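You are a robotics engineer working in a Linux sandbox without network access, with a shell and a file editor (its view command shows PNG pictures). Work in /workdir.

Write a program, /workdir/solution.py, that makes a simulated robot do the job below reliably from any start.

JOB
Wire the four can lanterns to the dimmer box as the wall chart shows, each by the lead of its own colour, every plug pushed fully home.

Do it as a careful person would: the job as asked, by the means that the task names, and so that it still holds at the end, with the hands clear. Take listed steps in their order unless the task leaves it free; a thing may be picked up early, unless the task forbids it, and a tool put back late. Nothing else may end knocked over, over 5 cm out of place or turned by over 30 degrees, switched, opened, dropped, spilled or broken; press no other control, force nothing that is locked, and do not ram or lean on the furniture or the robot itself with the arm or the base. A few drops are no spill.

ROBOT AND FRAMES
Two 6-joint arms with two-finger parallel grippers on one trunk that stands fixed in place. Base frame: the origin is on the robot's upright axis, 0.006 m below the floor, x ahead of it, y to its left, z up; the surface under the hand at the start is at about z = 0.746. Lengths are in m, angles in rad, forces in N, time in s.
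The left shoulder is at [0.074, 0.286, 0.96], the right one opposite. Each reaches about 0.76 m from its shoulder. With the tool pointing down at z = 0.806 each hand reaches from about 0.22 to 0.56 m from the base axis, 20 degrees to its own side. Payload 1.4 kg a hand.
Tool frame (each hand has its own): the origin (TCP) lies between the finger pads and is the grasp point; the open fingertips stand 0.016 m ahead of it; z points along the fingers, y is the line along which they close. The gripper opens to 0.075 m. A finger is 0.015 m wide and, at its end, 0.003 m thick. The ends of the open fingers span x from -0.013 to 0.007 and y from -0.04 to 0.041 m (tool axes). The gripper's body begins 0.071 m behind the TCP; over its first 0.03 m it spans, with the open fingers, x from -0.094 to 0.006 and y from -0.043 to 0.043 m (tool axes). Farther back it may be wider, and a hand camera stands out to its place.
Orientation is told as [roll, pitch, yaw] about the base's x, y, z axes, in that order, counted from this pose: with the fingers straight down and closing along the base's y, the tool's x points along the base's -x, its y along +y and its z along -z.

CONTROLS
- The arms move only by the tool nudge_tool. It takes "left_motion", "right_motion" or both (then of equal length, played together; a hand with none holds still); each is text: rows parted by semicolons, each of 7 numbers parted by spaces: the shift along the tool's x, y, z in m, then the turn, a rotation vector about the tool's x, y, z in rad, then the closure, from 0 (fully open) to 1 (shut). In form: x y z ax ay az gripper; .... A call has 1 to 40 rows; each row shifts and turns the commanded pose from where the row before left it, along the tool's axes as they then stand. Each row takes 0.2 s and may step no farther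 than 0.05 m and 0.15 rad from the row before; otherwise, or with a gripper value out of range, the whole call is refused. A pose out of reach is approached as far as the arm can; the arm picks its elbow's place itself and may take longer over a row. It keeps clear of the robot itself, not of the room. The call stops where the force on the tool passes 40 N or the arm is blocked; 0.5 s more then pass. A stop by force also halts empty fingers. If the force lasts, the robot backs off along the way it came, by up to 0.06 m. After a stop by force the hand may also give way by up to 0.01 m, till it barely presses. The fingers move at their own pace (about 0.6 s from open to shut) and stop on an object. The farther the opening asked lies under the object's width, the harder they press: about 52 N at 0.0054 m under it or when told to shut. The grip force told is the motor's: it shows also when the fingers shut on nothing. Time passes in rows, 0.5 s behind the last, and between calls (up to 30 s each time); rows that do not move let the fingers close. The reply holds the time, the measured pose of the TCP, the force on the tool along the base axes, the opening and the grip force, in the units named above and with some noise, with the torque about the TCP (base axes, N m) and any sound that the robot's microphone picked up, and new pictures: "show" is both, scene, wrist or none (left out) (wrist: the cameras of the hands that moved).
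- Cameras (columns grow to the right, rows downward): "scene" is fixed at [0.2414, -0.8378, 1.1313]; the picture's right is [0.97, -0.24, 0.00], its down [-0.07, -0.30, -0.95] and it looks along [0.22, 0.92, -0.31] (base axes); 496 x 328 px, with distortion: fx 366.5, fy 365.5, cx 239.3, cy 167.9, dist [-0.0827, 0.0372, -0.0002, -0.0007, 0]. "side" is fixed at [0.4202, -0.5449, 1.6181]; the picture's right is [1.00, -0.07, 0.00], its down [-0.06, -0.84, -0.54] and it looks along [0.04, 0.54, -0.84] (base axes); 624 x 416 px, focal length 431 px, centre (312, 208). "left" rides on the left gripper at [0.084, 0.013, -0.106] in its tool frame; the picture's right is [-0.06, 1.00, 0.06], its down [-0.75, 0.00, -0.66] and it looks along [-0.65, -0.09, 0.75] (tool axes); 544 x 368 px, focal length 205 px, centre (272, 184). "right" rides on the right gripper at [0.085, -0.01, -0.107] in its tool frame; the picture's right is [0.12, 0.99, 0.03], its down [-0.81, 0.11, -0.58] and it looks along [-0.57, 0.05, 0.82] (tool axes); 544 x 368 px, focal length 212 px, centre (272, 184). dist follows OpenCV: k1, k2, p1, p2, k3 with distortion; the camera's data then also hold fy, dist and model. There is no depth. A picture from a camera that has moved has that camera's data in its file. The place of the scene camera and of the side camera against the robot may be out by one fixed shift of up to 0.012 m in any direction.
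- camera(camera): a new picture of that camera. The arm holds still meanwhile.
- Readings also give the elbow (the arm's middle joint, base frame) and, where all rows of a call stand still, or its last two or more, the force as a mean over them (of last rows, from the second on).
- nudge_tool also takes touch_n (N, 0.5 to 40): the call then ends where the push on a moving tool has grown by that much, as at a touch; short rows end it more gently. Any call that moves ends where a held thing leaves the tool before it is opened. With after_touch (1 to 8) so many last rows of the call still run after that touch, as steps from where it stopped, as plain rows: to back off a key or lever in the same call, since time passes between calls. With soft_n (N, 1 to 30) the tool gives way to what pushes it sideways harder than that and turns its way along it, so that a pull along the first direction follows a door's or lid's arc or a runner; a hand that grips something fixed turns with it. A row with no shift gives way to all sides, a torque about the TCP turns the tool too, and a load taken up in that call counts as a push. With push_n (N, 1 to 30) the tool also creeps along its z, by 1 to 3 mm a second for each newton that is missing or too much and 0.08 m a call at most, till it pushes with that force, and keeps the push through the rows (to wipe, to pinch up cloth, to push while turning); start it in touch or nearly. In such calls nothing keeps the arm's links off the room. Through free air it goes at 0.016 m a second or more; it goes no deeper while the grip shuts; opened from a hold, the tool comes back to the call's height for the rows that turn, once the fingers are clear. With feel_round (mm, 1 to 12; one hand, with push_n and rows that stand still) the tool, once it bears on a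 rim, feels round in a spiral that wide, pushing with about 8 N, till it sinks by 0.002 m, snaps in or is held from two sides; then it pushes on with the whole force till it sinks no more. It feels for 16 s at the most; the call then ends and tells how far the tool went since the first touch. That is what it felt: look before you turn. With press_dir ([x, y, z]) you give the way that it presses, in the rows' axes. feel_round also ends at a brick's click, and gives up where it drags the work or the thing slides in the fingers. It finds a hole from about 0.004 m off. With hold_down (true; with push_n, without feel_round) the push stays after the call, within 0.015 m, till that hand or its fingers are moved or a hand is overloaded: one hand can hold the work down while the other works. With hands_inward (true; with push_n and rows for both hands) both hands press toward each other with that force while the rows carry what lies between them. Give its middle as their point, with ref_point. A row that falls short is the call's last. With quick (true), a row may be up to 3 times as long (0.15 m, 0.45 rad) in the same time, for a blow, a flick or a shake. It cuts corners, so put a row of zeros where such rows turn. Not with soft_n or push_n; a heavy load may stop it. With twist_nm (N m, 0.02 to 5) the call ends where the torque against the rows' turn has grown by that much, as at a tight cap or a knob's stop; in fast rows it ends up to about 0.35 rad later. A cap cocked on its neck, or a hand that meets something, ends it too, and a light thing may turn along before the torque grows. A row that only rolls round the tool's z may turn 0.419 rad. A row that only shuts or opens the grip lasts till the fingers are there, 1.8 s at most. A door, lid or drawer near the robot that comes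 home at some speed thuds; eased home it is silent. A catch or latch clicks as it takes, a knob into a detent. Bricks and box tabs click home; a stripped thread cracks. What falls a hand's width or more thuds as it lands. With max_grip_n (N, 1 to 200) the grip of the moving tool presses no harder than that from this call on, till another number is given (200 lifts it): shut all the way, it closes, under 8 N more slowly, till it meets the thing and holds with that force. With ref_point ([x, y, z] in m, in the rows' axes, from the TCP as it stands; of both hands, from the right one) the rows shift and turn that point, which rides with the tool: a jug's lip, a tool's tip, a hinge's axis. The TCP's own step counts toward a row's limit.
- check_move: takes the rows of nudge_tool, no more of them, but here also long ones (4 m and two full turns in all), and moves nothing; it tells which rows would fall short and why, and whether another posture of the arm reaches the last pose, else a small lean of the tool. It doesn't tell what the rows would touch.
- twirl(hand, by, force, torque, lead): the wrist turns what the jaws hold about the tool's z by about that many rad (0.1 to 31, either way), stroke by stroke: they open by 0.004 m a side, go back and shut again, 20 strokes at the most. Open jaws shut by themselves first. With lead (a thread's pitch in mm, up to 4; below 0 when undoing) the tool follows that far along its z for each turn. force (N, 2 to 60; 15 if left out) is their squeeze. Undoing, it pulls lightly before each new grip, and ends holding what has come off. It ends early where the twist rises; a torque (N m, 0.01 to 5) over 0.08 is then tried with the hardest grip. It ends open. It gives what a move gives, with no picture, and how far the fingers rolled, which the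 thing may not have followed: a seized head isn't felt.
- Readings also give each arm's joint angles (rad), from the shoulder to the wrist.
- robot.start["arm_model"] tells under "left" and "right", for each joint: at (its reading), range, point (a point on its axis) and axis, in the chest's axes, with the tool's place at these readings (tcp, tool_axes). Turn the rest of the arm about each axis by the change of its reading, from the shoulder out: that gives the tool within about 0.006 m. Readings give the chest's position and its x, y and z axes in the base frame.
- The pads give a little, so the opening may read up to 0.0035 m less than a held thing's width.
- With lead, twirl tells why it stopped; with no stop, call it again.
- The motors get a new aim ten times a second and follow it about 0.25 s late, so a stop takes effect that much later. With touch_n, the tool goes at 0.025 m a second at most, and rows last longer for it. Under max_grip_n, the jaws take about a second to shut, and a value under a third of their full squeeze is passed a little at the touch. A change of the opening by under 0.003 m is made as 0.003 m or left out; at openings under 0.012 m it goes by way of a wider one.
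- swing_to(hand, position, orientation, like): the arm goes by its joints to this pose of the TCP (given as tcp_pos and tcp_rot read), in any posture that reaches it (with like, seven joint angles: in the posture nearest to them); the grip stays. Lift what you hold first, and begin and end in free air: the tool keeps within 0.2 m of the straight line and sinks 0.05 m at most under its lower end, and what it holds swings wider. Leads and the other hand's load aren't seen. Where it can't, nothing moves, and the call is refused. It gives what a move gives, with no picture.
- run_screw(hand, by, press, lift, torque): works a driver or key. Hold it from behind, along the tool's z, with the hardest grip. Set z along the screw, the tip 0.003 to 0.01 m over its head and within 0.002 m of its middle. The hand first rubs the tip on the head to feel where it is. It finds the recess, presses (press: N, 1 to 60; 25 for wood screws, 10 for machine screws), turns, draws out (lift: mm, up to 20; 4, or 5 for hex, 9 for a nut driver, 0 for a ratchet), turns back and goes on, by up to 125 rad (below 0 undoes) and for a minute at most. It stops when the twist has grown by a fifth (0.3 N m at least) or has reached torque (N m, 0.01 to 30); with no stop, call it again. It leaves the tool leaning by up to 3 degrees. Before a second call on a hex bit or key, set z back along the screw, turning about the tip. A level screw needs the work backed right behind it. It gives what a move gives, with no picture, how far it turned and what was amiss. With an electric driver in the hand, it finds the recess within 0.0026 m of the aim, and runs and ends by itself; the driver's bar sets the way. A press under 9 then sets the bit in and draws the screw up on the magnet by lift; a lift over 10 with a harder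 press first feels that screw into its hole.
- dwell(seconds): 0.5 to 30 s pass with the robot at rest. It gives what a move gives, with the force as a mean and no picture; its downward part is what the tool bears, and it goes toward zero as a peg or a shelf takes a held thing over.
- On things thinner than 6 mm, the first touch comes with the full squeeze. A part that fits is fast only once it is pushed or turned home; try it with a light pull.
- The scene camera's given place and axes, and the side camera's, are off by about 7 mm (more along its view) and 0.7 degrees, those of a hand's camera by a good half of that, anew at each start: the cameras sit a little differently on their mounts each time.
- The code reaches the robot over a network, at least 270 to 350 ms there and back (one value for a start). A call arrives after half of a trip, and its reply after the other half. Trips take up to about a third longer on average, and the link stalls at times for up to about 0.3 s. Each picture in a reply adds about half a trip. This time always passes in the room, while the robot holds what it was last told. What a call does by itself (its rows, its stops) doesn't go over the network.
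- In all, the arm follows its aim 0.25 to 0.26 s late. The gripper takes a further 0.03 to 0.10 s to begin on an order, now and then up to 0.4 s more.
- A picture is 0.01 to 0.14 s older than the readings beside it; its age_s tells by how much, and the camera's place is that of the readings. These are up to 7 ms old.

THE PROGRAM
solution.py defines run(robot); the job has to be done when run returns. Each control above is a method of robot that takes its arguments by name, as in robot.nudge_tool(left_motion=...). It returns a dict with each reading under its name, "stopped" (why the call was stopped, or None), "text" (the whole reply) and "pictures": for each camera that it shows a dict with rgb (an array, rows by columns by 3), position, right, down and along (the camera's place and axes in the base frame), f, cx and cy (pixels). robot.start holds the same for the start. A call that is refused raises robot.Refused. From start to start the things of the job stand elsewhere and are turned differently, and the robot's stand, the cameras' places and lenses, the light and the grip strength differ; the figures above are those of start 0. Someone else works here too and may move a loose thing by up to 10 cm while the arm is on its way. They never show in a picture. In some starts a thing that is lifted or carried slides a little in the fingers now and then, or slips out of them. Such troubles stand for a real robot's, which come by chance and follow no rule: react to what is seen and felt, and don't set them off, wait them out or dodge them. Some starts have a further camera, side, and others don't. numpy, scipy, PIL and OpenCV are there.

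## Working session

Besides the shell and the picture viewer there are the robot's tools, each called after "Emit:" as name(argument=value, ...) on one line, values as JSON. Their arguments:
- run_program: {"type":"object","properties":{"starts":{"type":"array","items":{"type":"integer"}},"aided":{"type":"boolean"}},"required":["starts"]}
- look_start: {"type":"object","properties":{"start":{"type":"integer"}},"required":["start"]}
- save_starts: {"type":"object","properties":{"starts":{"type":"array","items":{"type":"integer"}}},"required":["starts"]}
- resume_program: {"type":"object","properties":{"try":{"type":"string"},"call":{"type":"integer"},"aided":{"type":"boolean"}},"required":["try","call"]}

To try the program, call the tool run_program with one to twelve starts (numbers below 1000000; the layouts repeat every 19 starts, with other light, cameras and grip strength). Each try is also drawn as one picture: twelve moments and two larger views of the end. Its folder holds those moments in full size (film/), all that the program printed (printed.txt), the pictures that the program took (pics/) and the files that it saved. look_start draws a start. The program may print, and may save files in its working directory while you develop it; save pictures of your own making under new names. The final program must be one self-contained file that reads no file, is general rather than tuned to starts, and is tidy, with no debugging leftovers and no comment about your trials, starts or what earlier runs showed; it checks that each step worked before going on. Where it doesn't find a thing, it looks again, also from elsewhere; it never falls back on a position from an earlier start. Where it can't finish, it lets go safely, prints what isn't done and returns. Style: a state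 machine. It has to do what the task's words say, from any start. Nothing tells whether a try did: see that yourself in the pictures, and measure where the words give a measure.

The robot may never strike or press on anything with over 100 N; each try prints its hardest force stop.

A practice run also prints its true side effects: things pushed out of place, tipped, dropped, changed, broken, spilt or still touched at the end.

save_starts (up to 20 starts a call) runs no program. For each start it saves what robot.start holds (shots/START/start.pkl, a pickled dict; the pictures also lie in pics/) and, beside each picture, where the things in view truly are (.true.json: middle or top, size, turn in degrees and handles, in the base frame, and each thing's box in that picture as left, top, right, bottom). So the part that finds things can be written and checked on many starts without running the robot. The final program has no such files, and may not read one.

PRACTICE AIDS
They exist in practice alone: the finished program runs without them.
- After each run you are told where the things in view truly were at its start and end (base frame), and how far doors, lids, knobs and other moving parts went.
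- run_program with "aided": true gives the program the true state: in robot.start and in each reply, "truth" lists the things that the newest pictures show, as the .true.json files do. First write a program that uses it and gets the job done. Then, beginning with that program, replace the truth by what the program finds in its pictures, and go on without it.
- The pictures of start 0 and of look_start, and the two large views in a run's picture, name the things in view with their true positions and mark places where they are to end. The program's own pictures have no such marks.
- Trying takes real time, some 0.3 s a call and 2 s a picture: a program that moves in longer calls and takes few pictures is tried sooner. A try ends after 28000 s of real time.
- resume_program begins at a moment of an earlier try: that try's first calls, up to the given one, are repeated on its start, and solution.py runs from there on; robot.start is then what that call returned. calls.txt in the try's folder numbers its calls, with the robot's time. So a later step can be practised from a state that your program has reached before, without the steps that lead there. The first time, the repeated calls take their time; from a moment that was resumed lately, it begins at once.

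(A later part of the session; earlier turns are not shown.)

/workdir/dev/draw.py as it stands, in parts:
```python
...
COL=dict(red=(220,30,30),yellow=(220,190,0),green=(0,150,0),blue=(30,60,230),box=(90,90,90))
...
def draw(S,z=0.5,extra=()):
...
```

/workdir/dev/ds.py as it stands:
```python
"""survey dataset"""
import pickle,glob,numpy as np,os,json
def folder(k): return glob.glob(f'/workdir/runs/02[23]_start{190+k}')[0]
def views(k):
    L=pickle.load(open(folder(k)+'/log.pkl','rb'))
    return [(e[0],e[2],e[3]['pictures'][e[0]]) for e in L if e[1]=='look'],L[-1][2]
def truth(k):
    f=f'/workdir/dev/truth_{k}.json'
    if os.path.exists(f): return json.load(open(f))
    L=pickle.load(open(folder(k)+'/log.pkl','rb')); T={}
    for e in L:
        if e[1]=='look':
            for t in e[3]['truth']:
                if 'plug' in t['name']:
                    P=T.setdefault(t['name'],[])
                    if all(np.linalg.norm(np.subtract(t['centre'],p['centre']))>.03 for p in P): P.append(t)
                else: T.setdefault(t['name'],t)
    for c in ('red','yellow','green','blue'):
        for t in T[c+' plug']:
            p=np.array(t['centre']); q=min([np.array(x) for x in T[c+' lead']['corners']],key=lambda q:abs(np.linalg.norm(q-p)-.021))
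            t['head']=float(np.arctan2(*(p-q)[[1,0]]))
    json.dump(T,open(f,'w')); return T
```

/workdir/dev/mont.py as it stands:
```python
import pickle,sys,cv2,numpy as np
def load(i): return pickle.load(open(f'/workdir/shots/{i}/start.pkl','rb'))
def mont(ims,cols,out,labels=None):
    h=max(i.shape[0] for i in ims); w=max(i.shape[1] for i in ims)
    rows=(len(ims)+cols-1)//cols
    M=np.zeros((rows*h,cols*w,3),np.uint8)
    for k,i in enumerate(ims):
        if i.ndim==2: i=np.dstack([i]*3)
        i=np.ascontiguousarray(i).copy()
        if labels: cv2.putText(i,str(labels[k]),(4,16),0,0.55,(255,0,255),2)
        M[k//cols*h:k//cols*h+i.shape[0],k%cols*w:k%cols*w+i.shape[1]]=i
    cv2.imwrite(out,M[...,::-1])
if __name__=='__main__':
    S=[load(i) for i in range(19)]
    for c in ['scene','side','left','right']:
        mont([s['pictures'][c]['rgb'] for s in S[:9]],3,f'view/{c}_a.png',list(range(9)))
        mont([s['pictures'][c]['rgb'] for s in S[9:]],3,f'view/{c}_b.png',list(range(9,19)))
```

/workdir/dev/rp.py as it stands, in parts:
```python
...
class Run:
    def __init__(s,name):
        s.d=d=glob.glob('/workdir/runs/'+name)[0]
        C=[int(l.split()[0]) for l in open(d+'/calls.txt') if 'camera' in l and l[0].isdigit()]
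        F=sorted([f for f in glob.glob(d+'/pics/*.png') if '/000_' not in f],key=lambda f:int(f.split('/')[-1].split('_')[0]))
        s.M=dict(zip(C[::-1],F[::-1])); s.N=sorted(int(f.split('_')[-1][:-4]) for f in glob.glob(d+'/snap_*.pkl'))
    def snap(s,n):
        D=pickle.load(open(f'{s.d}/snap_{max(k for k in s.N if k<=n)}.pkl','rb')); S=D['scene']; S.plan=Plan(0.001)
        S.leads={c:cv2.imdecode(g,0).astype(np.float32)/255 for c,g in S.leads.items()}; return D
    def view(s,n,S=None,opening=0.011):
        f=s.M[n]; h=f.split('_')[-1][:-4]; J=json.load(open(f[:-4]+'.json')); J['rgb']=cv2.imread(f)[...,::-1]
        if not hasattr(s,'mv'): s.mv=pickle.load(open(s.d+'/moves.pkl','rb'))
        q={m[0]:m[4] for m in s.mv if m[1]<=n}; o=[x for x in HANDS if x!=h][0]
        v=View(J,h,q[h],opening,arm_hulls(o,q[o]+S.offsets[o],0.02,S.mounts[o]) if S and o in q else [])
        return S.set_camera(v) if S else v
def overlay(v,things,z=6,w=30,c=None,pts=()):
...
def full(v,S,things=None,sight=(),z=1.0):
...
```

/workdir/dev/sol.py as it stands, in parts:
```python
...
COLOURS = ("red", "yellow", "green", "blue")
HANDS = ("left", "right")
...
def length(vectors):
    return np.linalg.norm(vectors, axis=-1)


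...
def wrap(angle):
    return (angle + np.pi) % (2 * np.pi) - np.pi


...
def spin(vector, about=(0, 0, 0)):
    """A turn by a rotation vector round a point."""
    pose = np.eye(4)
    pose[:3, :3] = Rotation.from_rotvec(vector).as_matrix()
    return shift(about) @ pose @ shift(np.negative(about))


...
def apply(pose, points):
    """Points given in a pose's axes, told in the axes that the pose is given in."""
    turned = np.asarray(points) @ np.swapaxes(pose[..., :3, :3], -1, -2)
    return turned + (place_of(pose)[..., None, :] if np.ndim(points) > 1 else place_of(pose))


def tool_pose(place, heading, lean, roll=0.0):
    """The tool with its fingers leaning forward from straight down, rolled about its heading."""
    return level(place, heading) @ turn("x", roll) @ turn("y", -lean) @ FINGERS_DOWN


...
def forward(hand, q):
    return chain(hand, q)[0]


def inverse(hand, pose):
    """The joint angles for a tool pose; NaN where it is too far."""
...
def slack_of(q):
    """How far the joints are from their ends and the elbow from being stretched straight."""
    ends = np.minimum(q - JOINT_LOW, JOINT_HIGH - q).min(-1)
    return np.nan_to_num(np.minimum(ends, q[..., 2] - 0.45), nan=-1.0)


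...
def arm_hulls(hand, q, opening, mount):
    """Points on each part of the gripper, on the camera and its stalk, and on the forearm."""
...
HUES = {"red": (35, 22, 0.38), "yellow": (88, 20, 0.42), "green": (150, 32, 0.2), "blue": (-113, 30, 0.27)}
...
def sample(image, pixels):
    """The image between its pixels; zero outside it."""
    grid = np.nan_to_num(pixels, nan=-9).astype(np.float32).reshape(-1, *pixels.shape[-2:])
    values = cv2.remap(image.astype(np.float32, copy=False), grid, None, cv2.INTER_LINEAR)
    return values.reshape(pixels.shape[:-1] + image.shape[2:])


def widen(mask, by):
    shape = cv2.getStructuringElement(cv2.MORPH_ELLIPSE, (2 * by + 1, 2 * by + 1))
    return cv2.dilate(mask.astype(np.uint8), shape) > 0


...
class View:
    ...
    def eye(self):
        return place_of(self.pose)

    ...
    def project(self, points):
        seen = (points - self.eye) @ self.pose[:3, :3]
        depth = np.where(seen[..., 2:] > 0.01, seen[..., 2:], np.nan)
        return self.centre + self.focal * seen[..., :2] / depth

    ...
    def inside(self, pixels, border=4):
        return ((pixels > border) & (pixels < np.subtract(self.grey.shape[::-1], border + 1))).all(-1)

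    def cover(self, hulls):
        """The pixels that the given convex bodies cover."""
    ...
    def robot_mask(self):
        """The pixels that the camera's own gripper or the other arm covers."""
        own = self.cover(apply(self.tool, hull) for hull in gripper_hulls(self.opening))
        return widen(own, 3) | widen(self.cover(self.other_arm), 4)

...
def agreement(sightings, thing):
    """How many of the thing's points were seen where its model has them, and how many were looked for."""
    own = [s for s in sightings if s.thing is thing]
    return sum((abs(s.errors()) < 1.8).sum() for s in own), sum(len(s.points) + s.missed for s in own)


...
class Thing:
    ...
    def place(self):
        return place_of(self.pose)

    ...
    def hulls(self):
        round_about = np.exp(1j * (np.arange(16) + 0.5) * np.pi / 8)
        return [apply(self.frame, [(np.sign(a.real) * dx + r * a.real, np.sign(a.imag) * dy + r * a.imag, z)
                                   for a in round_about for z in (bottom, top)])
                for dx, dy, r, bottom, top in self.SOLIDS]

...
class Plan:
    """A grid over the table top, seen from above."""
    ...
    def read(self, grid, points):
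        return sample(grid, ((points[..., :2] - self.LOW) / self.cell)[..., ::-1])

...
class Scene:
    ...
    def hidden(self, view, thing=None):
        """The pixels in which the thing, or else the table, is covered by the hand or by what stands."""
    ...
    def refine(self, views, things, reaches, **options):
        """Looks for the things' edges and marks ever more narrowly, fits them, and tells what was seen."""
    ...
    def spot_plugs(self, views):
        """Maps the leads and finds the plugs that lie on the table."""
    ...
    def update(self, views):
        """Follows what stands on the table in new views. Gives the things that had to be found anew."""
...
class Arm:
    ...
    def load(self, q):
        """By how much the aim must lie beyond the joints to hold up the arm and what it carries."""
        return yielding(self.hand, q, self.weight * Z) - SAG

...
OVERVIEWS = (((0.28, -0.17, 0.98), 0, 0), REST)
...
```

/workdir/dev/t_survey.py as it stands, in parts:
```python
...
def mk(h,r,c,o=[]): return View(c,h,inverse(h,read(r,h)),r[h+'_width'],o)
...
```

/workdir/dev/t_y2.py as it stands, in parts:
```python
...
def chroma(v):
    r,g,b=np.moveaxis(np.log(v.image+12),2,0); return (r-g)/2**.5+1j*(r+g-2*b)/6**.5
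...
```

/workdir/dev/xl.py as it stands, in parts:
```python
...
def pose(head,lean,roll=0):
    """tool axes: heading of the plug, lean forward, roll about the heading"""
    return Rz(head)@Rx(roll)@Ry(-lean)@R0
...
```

View /workdir/view/a.png

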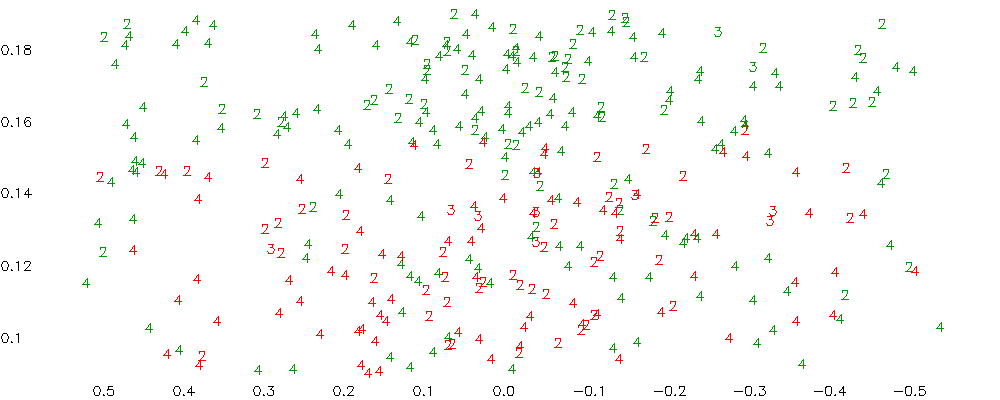

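```bash
cd /workdir/dev && python3 - <<'EOF'
from rp import *
import re
R=Run('034_start11'); M=pickle.load(open(R.d+'/moves.pkl','rb')); S=R.snap(172)['scene']
print({h:(S.offsets[h]*1000) for h in HANDS})
for m in M:
    if m[1] in (176,192,208):
        for q in (m[4],m[5]):
            H=arm_hulls(m[0],q,0.032,S.mounts[m[0]]); print(m[1],m[0],[ (h[h[:,0].argmin()][[0,2]]*1000).round().tolist() for h in H[:-1]])
O=pickle.load(open('../runs/032_start11/chk.pkl','rb'))
bad=np.array(["robot's body" in o[3] for o in O]); other=np.array(['fall short' in o[3] for o in O])&~bad
# fit: sphere-ish points on gripper
T=np.array([forward(o[0],o[1]) for o in O])
m=np.array([np.vstack(o[2][:4])[:,0].min() for o in O])
print('noncam: max bad',np.sort(m[bad])[-8:]*1000,'min ok',np.sort(m[~bad&~other])[:12]*1000)
best=[]
for w in np.arange(0.04,0.09,0.005):
  for x0 in np.arange(-0.12,-0.05,0.01):
    for x1 in np.arange(0,0.1,0.01):
      for z1 in (-0.1,-0.13,-0.16):
        P=np.array(list(itertools.product((x0,x1),(-w,w),(-0.07,z1)))+[(0,0,0.016)])
        g=apply(T,P)[...,0].min(1); ok=~bad&~other
        e=min(((g[bad]>t).sum()+(g[ok]<t).sum(),t) for t in np.arange(0.1,0.17,0.002)); best.append((*e,w,x0,x1,z1))
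print(np.round(sorted(best)[:4],3).tolist())
cam=np.array([o[2][4][o[2][4][:,0].argmin()] for o in O]); i=(m>0.16)&(cam[:,0]<0.155)&~other
print('cam bad',sorted((cam[i&bad][:,[2,0]]*1000).round().astype(int).tolist())); print('cam ok',sorted((cam[i&~bad][:,[2,0]]*1000).round().astype(int).tolist()))
EOF
```

```text
{'left': array([-15.1,   2.1,  10.3,  62.9,  66.7,  67.9]), 'right': array([ 35.5,  -1.5,  -2.1,  -7.8,   1.5, -15. ])}
176 right [[164.0, 885.0], [221.0, 884.0], [161.0, 892.0], [186.0, 943.0], [229.0, 913.0]]
176 right [[158.0, 857.0], [215.0, 855.0], [156.0, 864.0], [181.0, 914.0], [224.0, 883.0]]
192 left [[216.0, 797.0], [165.0, 884.0], [163.0, 889.0], [182.0, 973.0], [184.0, 932.0]]
192 left [[210.0, 733.0], [157.0, 818.0], [155.0, 823.0], [172.0, 905.0], [177.0, 873.0]]
208 right [[163.0, 884.0], [220.0, 883.0], [160.0, 892.0], [185.0, 942.0], [228.0, 912.0]]
208 right [[159.0, 854.0], [216.0, 853.0], [156.0, 861.0], [181.0, 913.0], [224.0, 883.0]]
noncam: max bad [197.  198.2 199.8 203.3 204.2 204.5 213.  214.1] min ok [111.8 115.5 119.7 123.8 125.6 130.8 132.3 135.3 135.4 136.4 136.7 141.9]
[[53.0, 0.158, 0.045, -0.07, 0.01, -0.16], [54.0, 0.152, 0.045, -0.08, 0.02, -0.16], [54.0, 0.152, 0.045, -0.06, 0.02, -0.16], [54.0, 0.158, 0.045, -0.06, 0.01, -0.16]]
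cam bad [[758, 130], [764, 150], [767, 151], [770, 154], [772, 154], [775, 145], [779, 153], [781, 151], [804, 106], [810, 107], [810, 135], [811, 107], [815, 135], [819, 140], [825, 129], [834, 118], [837, 111], [837, 138], [840, 146], [843, 139], [845, 104], [847, 134], [848, 105], [848, 138], [850, 138], [853, 127], [858, 144], [860, 100], [860, 110], [863, 90], [863, 92], [864, 136], [871, 110], [871, 116]]
cam ok [[761, 143], [764, 154], [775, 155], [797, 154], [828, 149], [855, 146], [858, 151], [861, 91], [867, 126], [869, 119], [870, 92], [870, 146], [872, 133], [875, 139], [878, 117], [879, 94], [879, 99], [879, 126], [880, 140], [881, 132], [885, 117], [885, 146], [886, 102], [886, 122], [890, 128], [892, 97], [892, 144], [894, 138], [895, 120], [896, 125], [898, 99], [898, 152], [904, 91], [906, 122], [908, 113], [908, 128], [908, 143], [909, 100], [909, 150], [910, 120], [911, 91], [911, 154], [914, 115], [914, 120], [917, 126], [923, 96], [925, 152], [933, 118], [934, 148], [941, 128], [942, 110], [942, 147], [943, 122], [944, 116], [947, 134], [966, 96], [975, 117], [979, 111], [983, 154]]
```

```bash
cd /workdir && sed -n '/=> 493/,/\[535\]/p' runs/034_start11/out.txt | head -42 | cut -c1-100;  sed -n '/=> 298/,/=> 341/p' runs/034_start13/out.txt | head -30 | cut -c1-100; cd dev; python3 - <<'EOF'
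from rp import *
ims=[];L=[]
for r,ns in(('034_start11',(500,503,505,507,517,527)),('034_start13',(305,308,310,312,322,349))):
    R=Run(r); T=pickle.load(open(R.d+'/truth.pkl','rb'))
    for n in ns:
        n=min(R.M,key=lambda k:abs(k-n)); D=R.snap(n); S=D['scene']; v=R.view(n,S); ims.append(overlay(v,[],z=3,w=45)); L.append(n)
    print(T[n][0])
mont(ims,6,'../view/a.png',L)
EOF
```

```text
 => 493 left yellow plug [ 344 -214] -46 -> yB cost 2.47 lean 0.78 hd -0 roll 0.0 open 0.032
[493] t1216 r1305 pick
    shut [499] [2.5] w 0.0113
    held [501] 3.8 -0.6 w 0.0111
[501] t1235 r1338 line_up
    carry [502] lag [-0.6  0.8 -0.9]
    update 1 ['yellow [-7.  0.] 2'] []
    held [503] 4.0 0.0 w 0.0111
    held [505] 7.8 -0.6 w 0.0111
    held [507] 7.0 3.4 w 0.0111
    from [-5.6 -0.9  9.7]
[507] t1245 r1361 find_hole
    tip [508] [-0.8 -0.2  6.5] MISS
    tip [508] [-0.8 -0.2  6.5] MISS
[508] t1252 r1372 back_off
[511] t1264 r1398 line_up
    carry [512] lag [-1.3 -2.   2.1]
    held [513] 5.4 5.2 w 0.0111
    held [515] 6.6 5.7 w 0.0111
    held [517] 4.0 -1.1 w 0.0111
    from [-6.9 -0.9  4.5]
[517] t1271 r1414 find_hole
    tip [518] [ -4.3   5.3 -11.8] MISS
    tip [518] [ -4.3   5.3 -11.8] MISS
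[518] t1278 r1431 back_off
[521] t1289 r1467 line_up
    carry [522] lag [-0.6 -1.6  0.7]
    update 1 ['green [-5.8  3.2] -1'] []
    held [523] 5.4 5.2 w 0.0111
    held [525] 6.4 5.7 w 0.0111
    held [527] 6.8 5.7 w 0.0111
    from [-6.6 -0.3  7.3]
[527] t1296 r1484 find_hole
    tip [528] [-0.8  3.   4. ] 
    twist [4.  4.5] d [-0.7  0.1 -0.7] F [-7.1  4.3  6.3]
    tip [529] [-1.5  3.1  3.4] 
[529] t1309 r1511 push_home
    twist [6.  7.5] d [ 0.2 -0.1 -0.7] F [-7.1  3.5  8.1]
    tip [531] [-3.  -1.4  4.9] 
    twist [ 9. 12.] d [ 0.7  0.5 -1.8] F [-11.2   3.2  11.6]
    tip [533] [-2.3 -1.4  4.6] 
   ! 534 heard: snap
 => 298 left yellow plug [ 333 -217] -113 -> yB cost 0.43 lean 0.78 hd -0 roll 0.0 open 0.032
[298] t762 r1071 pick
    shut [303] [2.3] w 0.0116
    held [305] 0.8 2.3 w 0.0116
[305] t776 r1084 line_up
    carry [306] lag [ 0.6 -1.  -1.5]
    update 1 ['green [ 4.9 -6.8] 4'] []
    held [307] -0.6 -2.3 w 0.0116
    held [309] 0.8 1.7 w 0.0114
    held [311] 0.6 2.9 w 0.0114
    from [-7.7  0.2  4.3]
[311] t788 r1122 find_hole
    tip [312] [ 5.3  0.8 -3.8] 
    twist [4.  4.5] d [ -3.3   5.  -16.8] F [-7.2  3.8  1.9]
    tip [313] [  2.    5.7 -20.6] MISS
[313] t802 r1162 back_off
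[315] t811 r1185 line_up
    carry [316] lag [-0.5 -1.8 -1.3]
    held [317] 0.0 -3.4 w 0.0114
    held [319] 0.8 1.7 w 0.0114
    held [321] 0.6 2.9 w 0.0114
    from [-10.9  -2.3   2.2]
[321] t818 r1203 find_hole
    tip [322] [ 8.7 -3.1  1.1] 
    twist [4.  4.5] d [ 1.9 -0.  -1. ] F [-10.5   3.3   4.4]
    tip [323] [10.6 -3.1  0.1] 
[323] t832 r1236 push_home
    twist [6.  7.5] d [ 2.1 -0.2 -1.1] F [-11.    2.9   9.3]
    tip [325] [11.  -0.4 -0.4] 
   ! 326 heard: snap
{'name': 'green lead', 'centre': [0.264, 0.061, 0.754], 'corners': [[0.196, -0.072, 0.751], [0.44, 0.081, 0.783], [0.44, 0.081, 0.783], [0.175, 0.038, 0.746]], 'top_z': 0.783}
{'name': 'green lead', 'centre': [0.437, -0.015, 0.778], 'corners': [[0.45, -0.15, 0.78], [0.569, 0.024, 0.781], [0.416, 0.05, 0.798], [0.375, -0.036, 0.776]], 'top_z': 0.804}
```

View /workdir/view/a.png

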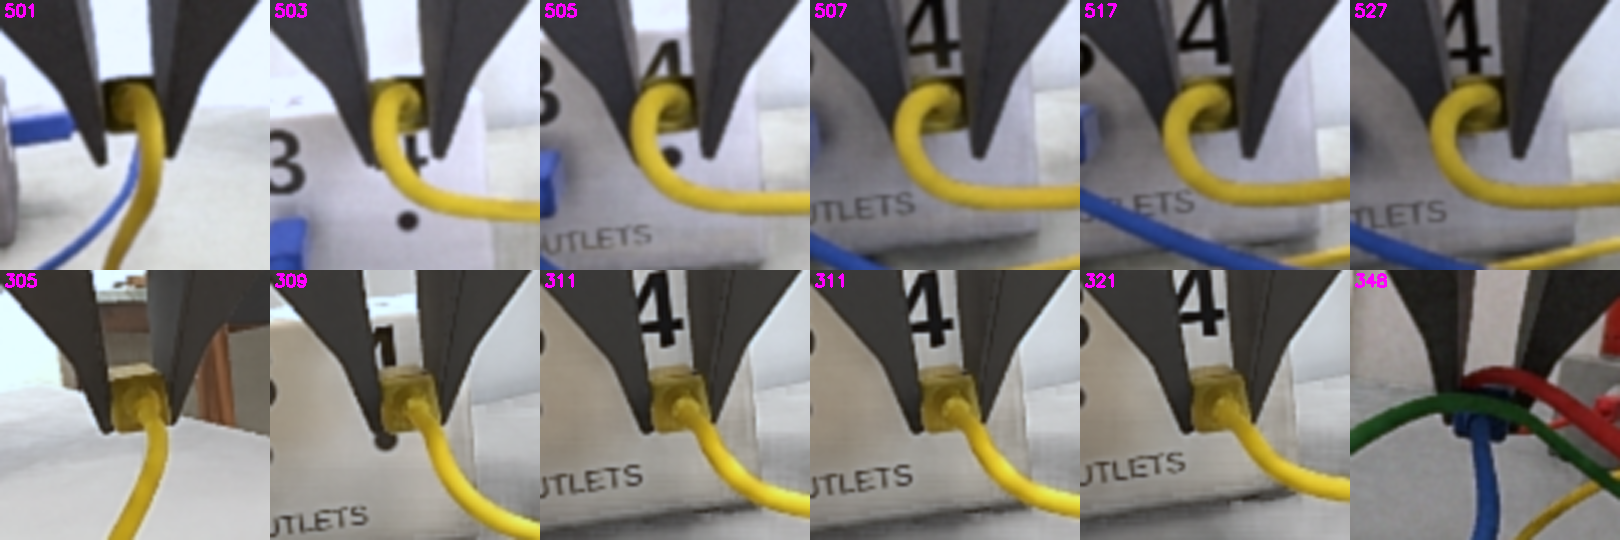

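```bash
cd /workdir/dev; python3 - <<'EOF'
from rp import *
ims=[];L=[]
R=Run('034_start13'); print(R.N)
for r,n,cnt,op in (('034_start13',98,4,.022),('034_start13',306,1,.011),('034_start14',209,1,.032)):
    R=Run(r); D=R.snap(n); S=D['scene']; ns=[k for k in sorted(R.M) if k>max(x for x in R.N if x<=n)][:cnt]; V=[R.view(k,S,op) for k in ns]
    for t in S.standing: t.known=t.pose
    sg=S.refine(V,S.standing,(.01,.004)); print([agreement(sg,t) for t in S.standing])
    for v,k in zip(V,ns): ims.append(full(v,S,sight=sg)); L.append(k)
mont(ims,3,'../view/a.png',L)
EOF
```

```text
[44, 51, 65, 75, 82, 98, 108, 111, 113, 123, 128, 135, 145, 152, 168, 178, 185, 201, 211, 218, 234, 244, 251, 267, 277, 288, 298, 305, 315, 331, 341, 348, 355, 383, 388, 394, 404]
[(np.int64(71), np.int64(71)), (np.int64(97), np.int64(106)), (np.int64(110), np.int64(110)), (np.int64(74), np.int64(74)), (np.int64(58), np.int64(58))]
[(np.int64(0), np.int64(0)), (np.int64(4), np.int64(4)), (np.int64(22), np.int64(23)), (np.int64(31), np.int64(31)), (np.int64(10), np.int64(10))]
[(np.int64(0), 0), (np.int64(0), 0), (np.int64(3), np.int64(3)), (np.int64(2), np.int64(7)), (np.int64(4), np.int64(4))]
```

View /workdir/view/a.png

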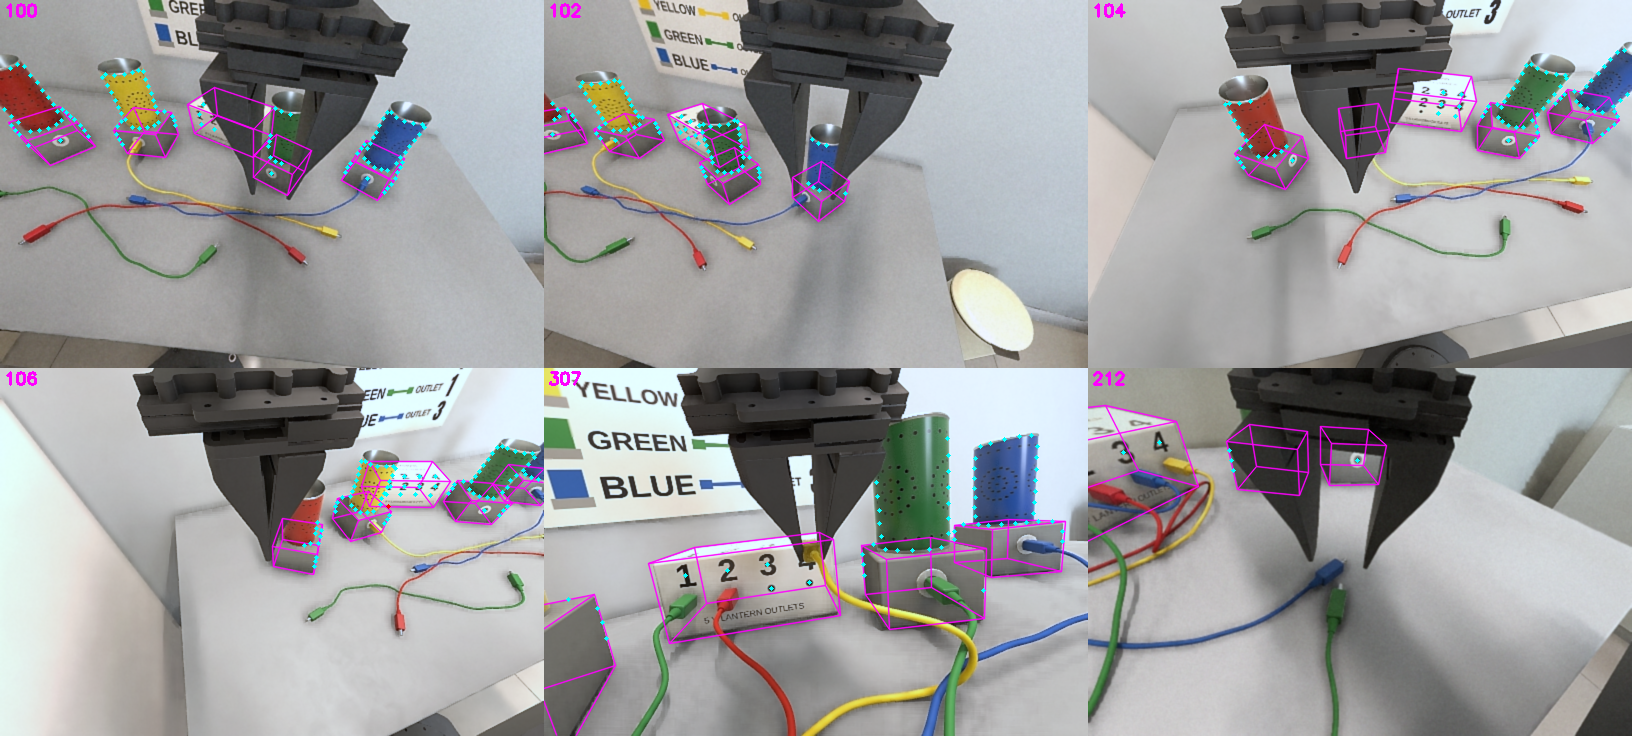

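```bash
cd /workdir/dev; cat > mv.py <<'EOF'
"""true movements of standing things, with the state in which they showed"""
from rp import *
import sys,re
for r in sys.argv[1:]:
  for d in sorted(glob.glob('/workdir/runs/'+r)):
    T=pickle.load(open(d+'/truth.pkl','rb')); last={}; print('==',d.split('/')[-1])
    st=[(int(m[1]),m[2]) for m in re.finditer(r'^\[(\d+)\] t\d+ r\d+ (\w+)',open(d+'/out.txt').read(),re.M)]
    for n in sorted(T):
        for t in T[n] or []:
            if 'lantern' in t['name'] or 'box' in t['name']:
                if t['name'] in last:
                    m,o=last[t['name']]; dd=np.subtract(t['centre'],o['centre'])*1000; a=(t['yaw']-o['yaw']+180)%360-180
                    if length(dd)>2.5 or abs(a)>2: print(f" {m}-{n} {t['name'].split()[0]} {dd.round()} {a} tilt {t['tilt']}",[s for k,s in st if k<n][-1],[s for k,s in st if m<=k<n][:3])
                last[t['name']]=n,t
EOF
python3 mv.py '034_start1*'
```

```text
== 034_start11
 47-58 yellow [-20. -11.   0.] 25.0 tilt 0 look ['lay', 'let_go', 'look']
== 034_start13
 197-203 green [ 7. -2.  0.] -3.0 tilt 0 look ['let_go', 'look']
 348-357 red [ -50. -114.    0.] 8.0 tilt 0 look ['recover', 'lay', 'let_go']
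== 034_start14
```

```bash
cd /workdir/dev; cat > err.py <<'EOF'
"""model error of standing things against the truth, after rigid alignment"""
from rp import *
import sys
def truth_at(T,n):
    o={}
    for k in sorted(T):
        if k<=n:
            for t in T[k] or []: o[t['name']]=t
    return o
def errs(S,o):
    tr=[o['dimmer box' if t is S.box else t.colour+' can lantern'] for t in S.standing]
    A=np.array([complex(*t.place[:2]) for t in S.standing]); B=np.array([complex(*t['centre'][:2]) for t in tr])
    r=((A-A.mean())*np.conj(B-B.mean())).sum()/(abs(B-B.mean())**2).sum(); E=A-A.mean()-(B-B.mean())*r
    return ' '.join(f"{t.colour[:2]} {e.real*1000:3.0f}{e.imag*1000:3.0f}{(t.place[2]-S.table)*1000:3.0f}{np.degrees(wrap(t.heading-np.radians(x['yaw']+90)-np.angle(r))):3.0f} t{np.degrees(np.arccos(min(1,t.pose[2,2]))):.0f} |" for t,e,x in zip(S.standing,E,tr))+f' s {abs(r):.3f}'
if __name__=='__main__':
    R=Run(sys.argv[1]); T=pickle.load(open(R.d+'/truth.pkl','rb'))
    for n in R.N[:int(sys.argv[2])]: print(n,errs(R.snap(n)['scene'],truth_at(T,n)))
    print({k[:3]:t['size'] for k,t in truth_at(T,n).items() if 'lantern' in k})
EOF
python3 err.py 034_start13 24
```

```text
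44 re   0 -0 -0  0 t0 | ye  -0 -0 -0  0 t0 | gr   0 -0 -0  0 t0 | bl  -0  0 -0  0 t0 | bo   0  0 -1  0 t0 | s 0.996
51 re   0 -1  0  1 t0 | ye   0  1 -0  0 t1 | gr   0 -1  0  0 t0 | bl  -0  0  0  0 t0 | bo  -0  0  0  0 t0 | s 0.997
65 re  -1 -1 -0  1 t0 | ye   1  2  1  4 t0 | gr  -0 -0  0  2 t0 | bl  -0  0  0  0 t0 | bo   1 -0 -1  0 t1 | s 0.996
75 re   0  0 -0  0 t0 | ye  -0 -0 -0  1 t0 | gr   0 -1 -0  0 t0 | bl  -0  0 -0  0 t0 | bo  -0  0 -1  0 t0 | s 0.996
82 re   0  1  0  0 t0 | ye  -0 -0  0  1 t0 | gr   0 -1  0 -2 t0 | bl  -0  1  0  0 t0 | bo  -0 -1  0  0 t0 | s 0.992
98 re   1 -0  0  1 t0 | ye   1  0  0  2 t0 | gr  -9 -2 -0 -6 t0 | bl   5  2  0  0 t0 | bo   2  1  0  1 t0 | s 0.999
108 re   0  0 -1  0 t0 | ye  -0 -0 -0  1 t0 | gr  -0 -1 -0 -0 t0 | bl   0  0 -0 -1 t0 | bo  -0  0 -1  1 t0 | s 0.996
111 re   1  0  0  0 t0 | ye  -0 -0  0  1 t0 | gr  -1 -1  0 -0 t0 | bl   1  0 -0 -1 t0 | bo  -1  0  0  1 t0 | s 0.995
113 re   1  0  0  0 t0 | ye  -0 -0  0  1 t0 | gr  -1 -1  0 -0 t0 | bl   1  0 -0 -1 t0 | bo  -1  0  0  1 t0 | s 0.995
123 re   0  0 -0  0 t0 | ye   0 -0 -0  0 t0 | gr  -0 -1 -1  0 t0 | bl   0  0 -0 -1 t0 | bo  -0  0 -1  1 t0 | s 0.996
128 re   0  0  0  0 t0 | ye   0 -0  0  0 t0 | gr  -0 -1  0  0 t0 | bl   0  0 -0 -1 t0 | bo  -1  0  0  1 t0 | s 0.996
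135 re   0  0  0  0 t0 | ye   0 -0  0  0 t0 | gr  -0 -1  0  0 t0 | bl   0  0 -0 -1 t0 | bo  -1  0  0  1 t0 | s 0.996
145 re   0  0 -1  0 t0 | ye  -0 -0 -0  0 t0 | gr  -0 -1 -0  0 t0 | bl   0  0 -0 -1 t0 | bo  -0  0 -1  0 t0 | s 0.996
152 re   0  0  0  0 t0 | ye  -0 -0  0  0 t0 | gr  -0 -0  0  0 t0 | bl   0 -0  0  1 t0 | bo  -1  1  0  0 t0 | s 0.997
168 re   1  2  0  0 t0 | ye  -2 -3 -0  2 t0 | gr  -2  2  1  9 t0 | bl   1  0  0  1 t0 | bo   3 -1 -1  1 t0 | s 0.994
178 re   0  0 -1  0 t0 | ye  -0 -0 -0  1 t0 | gr  -0 -0 -0  1 t0 | bl   0  0 -0 -0 t0 | bo   0 -0 -1  0 t0 | s 0.996
185 re   0  0  0  0 t0 | ye  -0 -0  0  1 t0 | gr  -0 -0  0  1 t0 | bl   0  0 -0 -0 t0 | bo  -0 -0 -1  0 t1 | s 0.996
201 re   0  0  0  0 t0 | ye  -1 -0  0  1 t0 | gr  -0  0 -0  1 t0 | bl   0  0  0  1 t0 | bo   1 -0 -1  0 t0 | s 0.997
211 re   0  0 -1  0 t0 | ye  -0 -0 -0  1 t0 | gr  -0 -0 -0  1 t0 | bl   0  0 -0 -0 t0 | bo  -0 -0 -1  0 t0 | s 0.996
218 re   0  1  0  0 t1 | ye  -0 -1  0  1 t0 | gr  -0 -0  0  1 t0 | bl   0  1  0 -0 t0 | bo  -0 -1  0  0 t0 | s 0.999
234 re   2  2  0  0 t0 | ye  -7 -2  0 -0 t1 | gr  -2  6  0  6 t0 | bl   1 -0  0 -0 t0 | bo   6 -4 -0 -2 t1 | s 0.996
244 re  -0  0 -1  0 t0 | ye  -0 -0 -0  1 t0 | gr  -0 -0 -0  1 t0 | bl   0  0 -0 -1 t0 | bo   0 -0 -1 -1 t0 | s 0.996
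251 re   0  0 -0  0 t0 | ye  -0 -0  0  1 t0 | gr  -0 -0  0  1 t0 | bl   0  0  0 -0 t0 | bo   0 -0  0 -1 t0 | s 0.996
267 re  -1  0  1 -2 t0 | ye   3  1 -1 -4 t0 | gr  -1 -0  0  1 t0 | bl   1  1  0 -0 t0 | bo  -1 -1  0 -0 t0 | s 0.999
{'gre': [0.086, 0.086, 0.173], 'blu': [0.086, 0.086, 0.173], 'red': [0.086, 0.086, 0.173], 'yel': [0.086, 0.086, 0.173]}
```

```bash
cd /workdir/dev; cat > t_air.py <<'EOF'
from rp import *
from draw import draw
import time
ims=[]
for r,n in (('034_start13',331),('034_start14',266),('034_start14',322)):
    R=Run(r); D=R.snap(n); S=D['scene']; ns=[k for k in sorted(R.M) if k>max(x for x in R.N if x<=n)][:4]; V=[R.view(k,S,.022) for k in ns]
    S.update(V); S.spot_plugs(V); ims.append(draw(S,z=.75)[130:400,150:700]); t=time.time()
    plan=Plan(0.002)
    coloured = [one.hulls()[-1] for one in S.lanterns.values()]
    hid=[S.hidden(v) | widen(v.cover(coloured), 4) for v in V]
    for grow,power in ((1,2),(2,2)):
        img=[np.dstack([widen(v.masks[c],grow) for c in COLOURS]).astype(np.float32) for v in V]; best=0
        for h in np.arange(0.003,0.065,0.005):
            P=(plan.spots+(S.table+h)*Z).astype(np.float32); tot=0; W=3.
            for v,im,hd in zip(V,img,hid):
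                px=v.project(P); w=sample(~hd,px)/length(P-v.eye)**power
                tot=tot+sample(im,px)*w[...,None]; W=W+w[...,None]
            best=np.maximum(best,tot/W)
        S.leads={c:cv2.resize(((best[...,i]-.55)/.25).clip(0,1).astype(np.float32),S.plan.spots.shape[1::-1])/1.5 for i,c in enumerate(COLOURS)}
        ims.append(draw(S,z=.75)[130:400,150:700])
    print(time.time()-t)
mont(ims,3,'../view/a.png')
EOF
python3 t_air.py
```

```text
1.038581371307373
1.1097605228424072
1.1517813205718994
```

View /workdir/view/a.png

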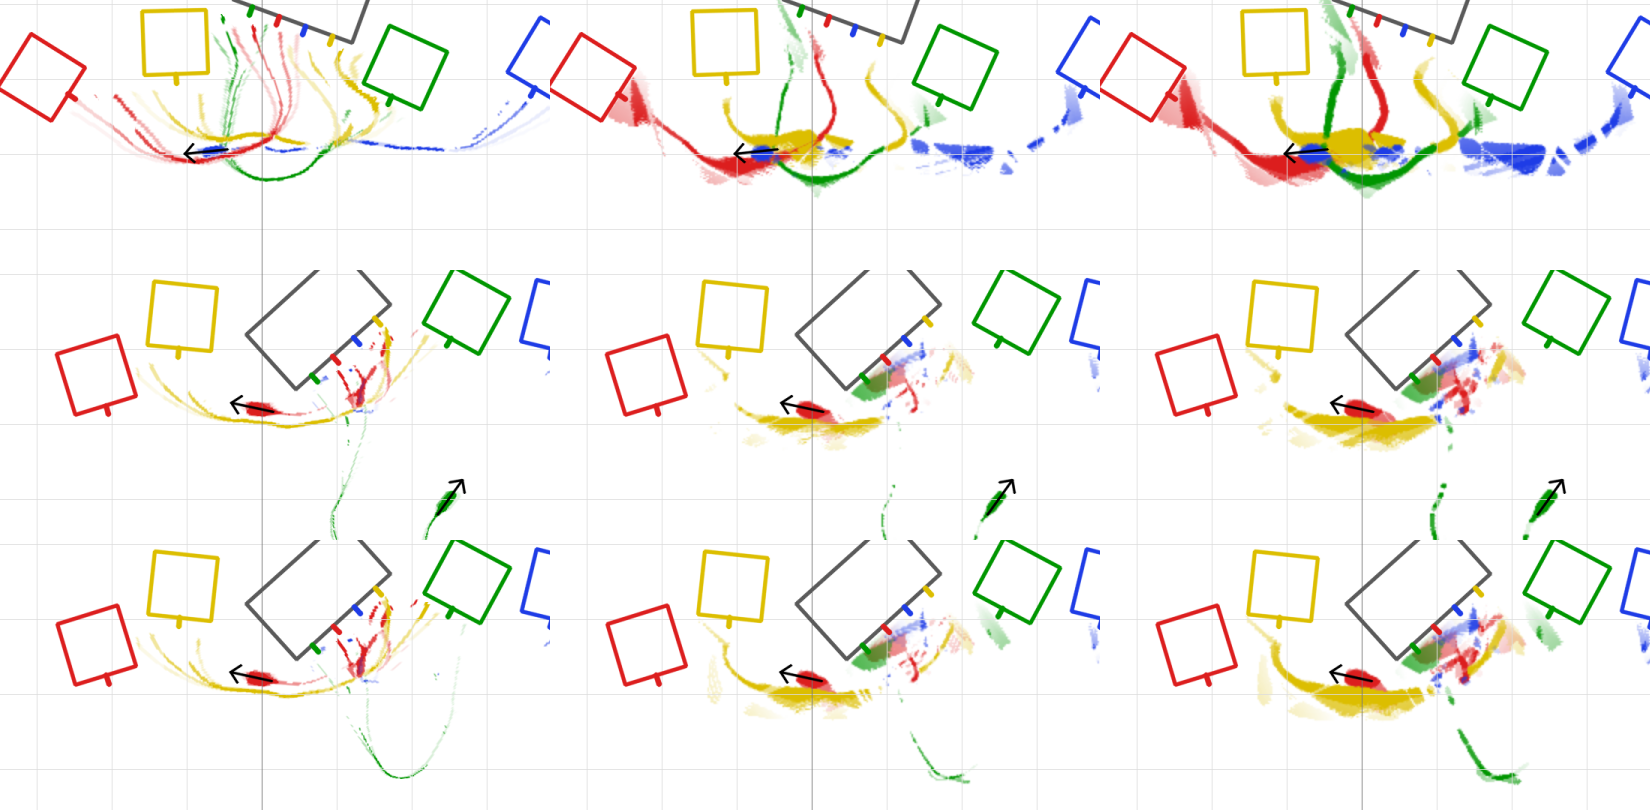

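```bash
cd /workdir/dev; cat > t_thin.py <<'EOF'
from rp import *
from draw import COL
from t_survey import load
def thin(v,t=0.075):
    c=np.dstack([v.chroma.real,v.chroma.imag,v.chroma.real]); bg=cv2.medianBlur(np.uint8((c*250+128).clip(0,255)),21)/250-128/250
    d=(c-bg)@(1,1j,0); hue=np.angle(d,deg=True)
    return {k:(abs(hue-m)<s+3)&(abs(d)>t*np.interp(v.grey,(20,120),(3,1)))&(length(bg[...,:2])<.25)|v.masks[k] for k,(m,s,_) in HUES.items()}
V=[]
for r,n in (('034_start14',268),('034_start14',272),('034_start3',22),('034_start11',320)):
    R=Run(r); V.append(R.view(min(R.M,key=lambda k:abs(k-n))))
for k in (13,10,4,9): V.append(load(k)[1][k%2])
ims=[]
for v in V:
    row=[np.clip(v.image,0,255).astype(np.uint8)]
    for M in (v.masks,thin(v)):
        im=np.full(v.image.shape,255,np.uint8)
        for k in COLOURS: im[M[k]]=COL[k]
        row.append(im)
    ims+=[x[::-1,::-1][150:330] for x in row]
mont(ims,3,'../view/a.png')
EOF
python3 t_thin.py
```

```text
(no output)
```

View /workdir/view/a.png

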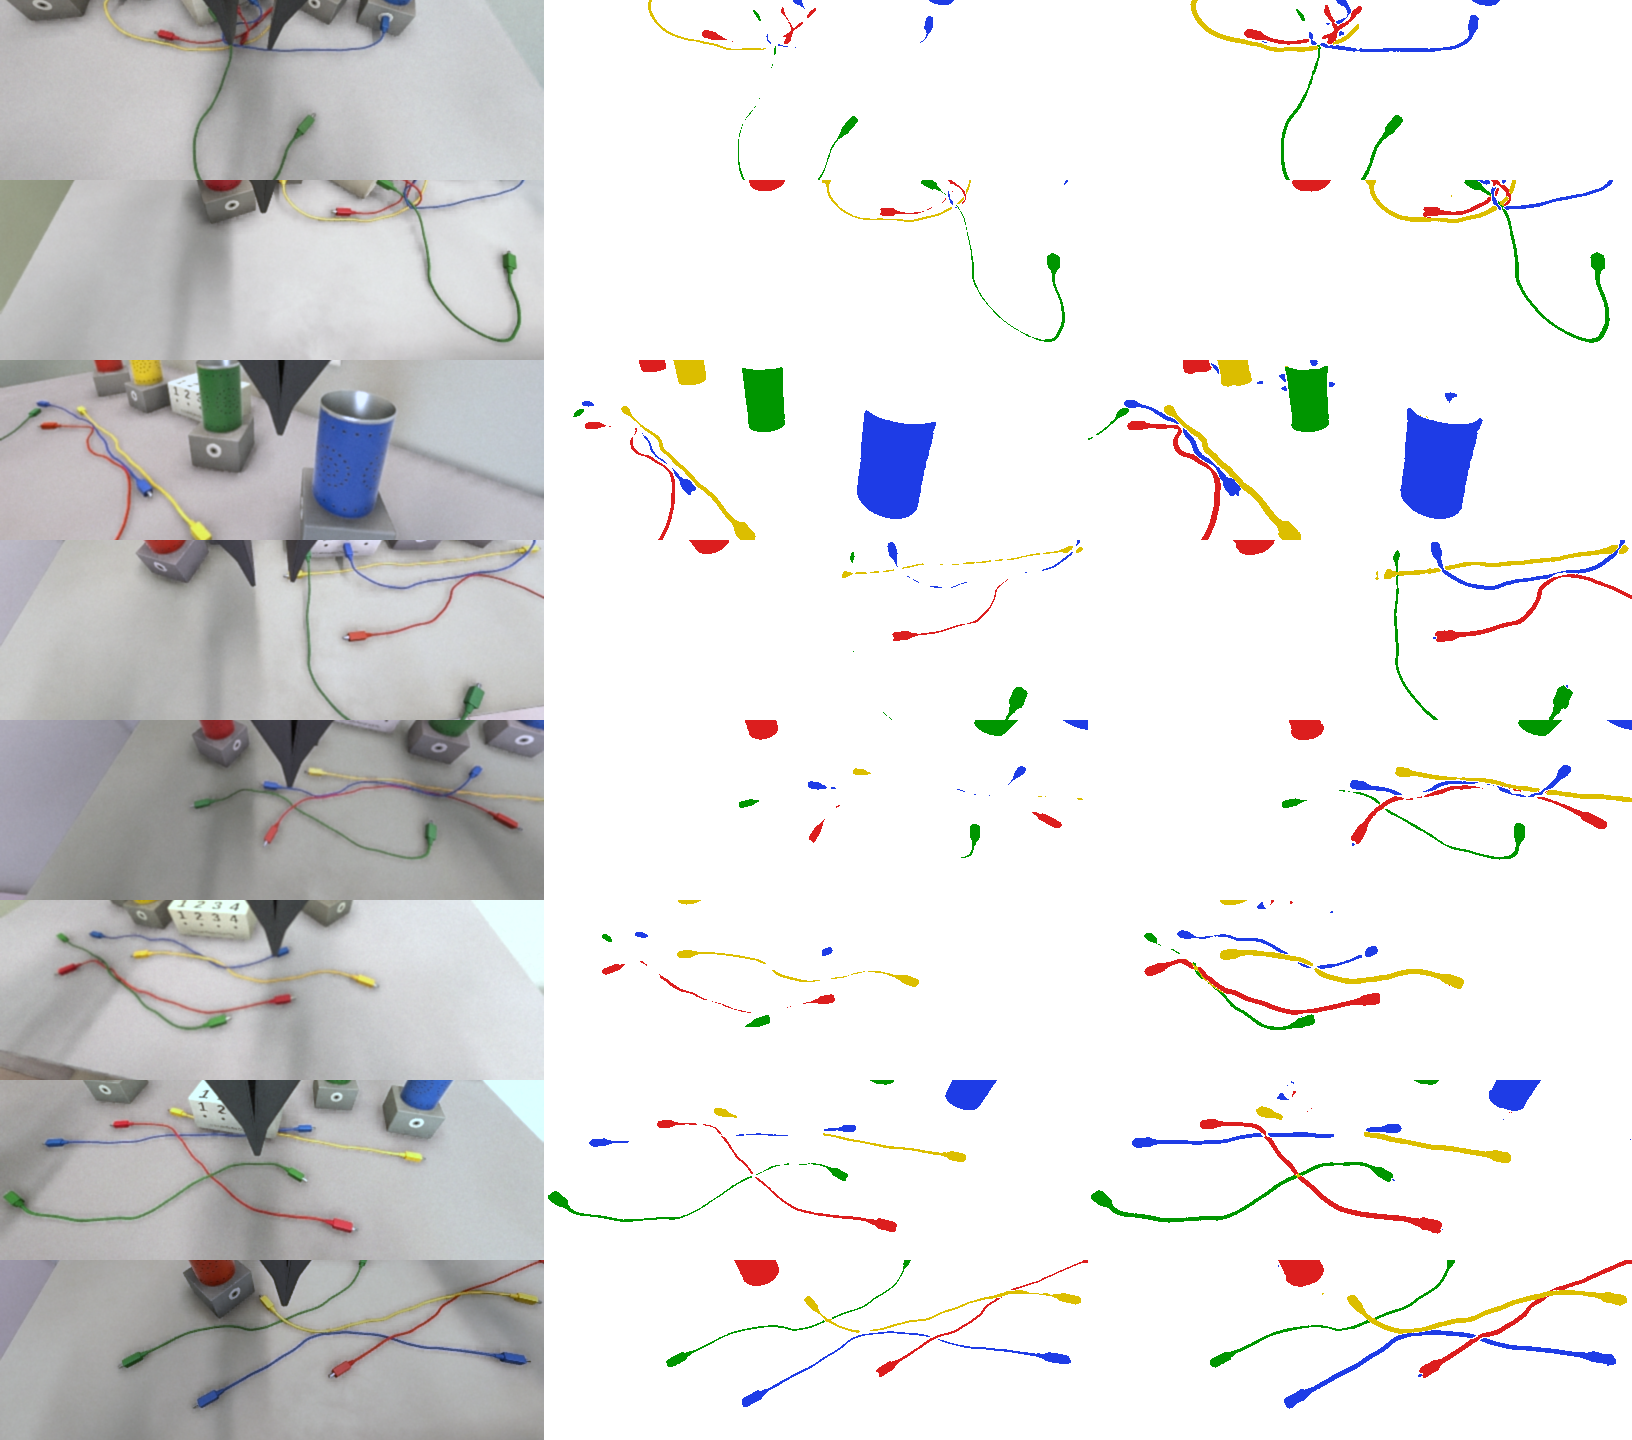

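```bash
cd /workdir/dev; cat > t_cov.py <<'EOF'
from t_survey import *
from mont import mont
rng=np.random.default_rng(0)
V0=[]
for k in range(12):
    st=pickle.load(open(f'../shots/{k}/start.pkl','rb')); v=mk('right',st,st['pictures']['right']); v.opening=0.0; v.rm=v.robot_mask(); v.err=spin(rng.normal(0,.035,3)); V0.append(v)
G=np.moveaxis(np.mgrid[0.16:0.68:0.02,-0.52:0.521:0.02,0.745:0.746],0,-1)[:,:,0]
def cov(P):
    o=[]
    for v in V0:
        v.pose=P@v.err@v.mount; px=v.project(G); d=length(G-v.eye); o.append(sample(~v.rm,px)*v.inside(px,8)*(0.12*(v.eye[2]-.745)/d**3).clip(0,1))
    return np.array(o),v.eye
C=[]
for x,y,z,h,l,r in itertools.product((.24,.3,.36,.42,.48),(-.42,-.33,-.24,-.15,-.05),(.97,1.01),(-.8,-.4,0,.4,.8,1.2,1.6),(-.15,0,.15,.3),(0,.3,-.3)):
    P=tool_pose((x,y,z),h,l,r); q=inverse('right',P)
    if slack_of(q)>.1 and np.vstack(arm_hulls('right',q,.02,V0[0].mount)[:4])[:,0].min()>.17: C.append(((x,y,z,h,l,r),*cov(P)))
print(len(C))
Wt=np.where(G[...,0]<.52,1,.3)*np.where(abs(G[...,1])<.4,1,.4); zone=(abs(G[...,0]-.42)<.09)&(abs(G[...,1])<.3)
def score(S):
    c=np.array([s[1] for s in S]); c=np.concatenate([c,c[:,::-1,:,::-1]]); t=np.array([(G[...,0]-s[2][0])/(s[2][2]-.745) for s in S]*2)[:,None]
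    W=c.sum(0)+1e-6; m=(c*t).sum(0)/W; sd=np.sqrt((c*(t-m)**2).sum(0))
    return ((1-np.exp(-2*W))*Wt).mean()/Wt.mean()+.5*sd[:,zone].clip(0,.4).mean(),W,sd
for n in (2,3):
    S=[min(C,key=lambda c:length(np.subtract(c[0],(.3,-.42,1.01,0,.15,0))))]*n
    for it in range(2):
        for i in list(range(1,n))+[0]: S[i]=max([c for c in C if i or (c[0][1]<-.4 and c[0][0]<.31)],key=lambda c:score(S[:i]+[c]+S[i+1:])[0])
    print([s[0] for s in S],score(S)[0])
old=[(0,*cov(tool_pose(*s))) for s in OVERVIEWS]; print(score(old)[0])
ims=[]
for s in (old,S):
    _,W,sd=score(s); ims+=[cv2.resize(np.uint8((a*255).clip(0,255))[::-1,::-1],None,fx=7,fy=7,interpolation=0) for a in (W.min(0),W.mean(0)/2,sd.mean(0)*2)]
mont(ims,3,'../view/a.png')
EOF
python3 t_cov.py
```

```text
2044
[(0.3, -0.42, 0.97, 0.8, 0.3, -0.3), (0.48, -0.24, 0.97, 1.2, 0.15, 0)] 0.9675385754436362
[(0.3, -0.42, 0.97, 0.4, 0.15, 0), (0.48, -0.24, 0.97, 1.2, 0, -0.3), (0.24, -0.24, 0.97, 0, -0.15, 0)] 1.1146951930992548
0.7937375327966788
```

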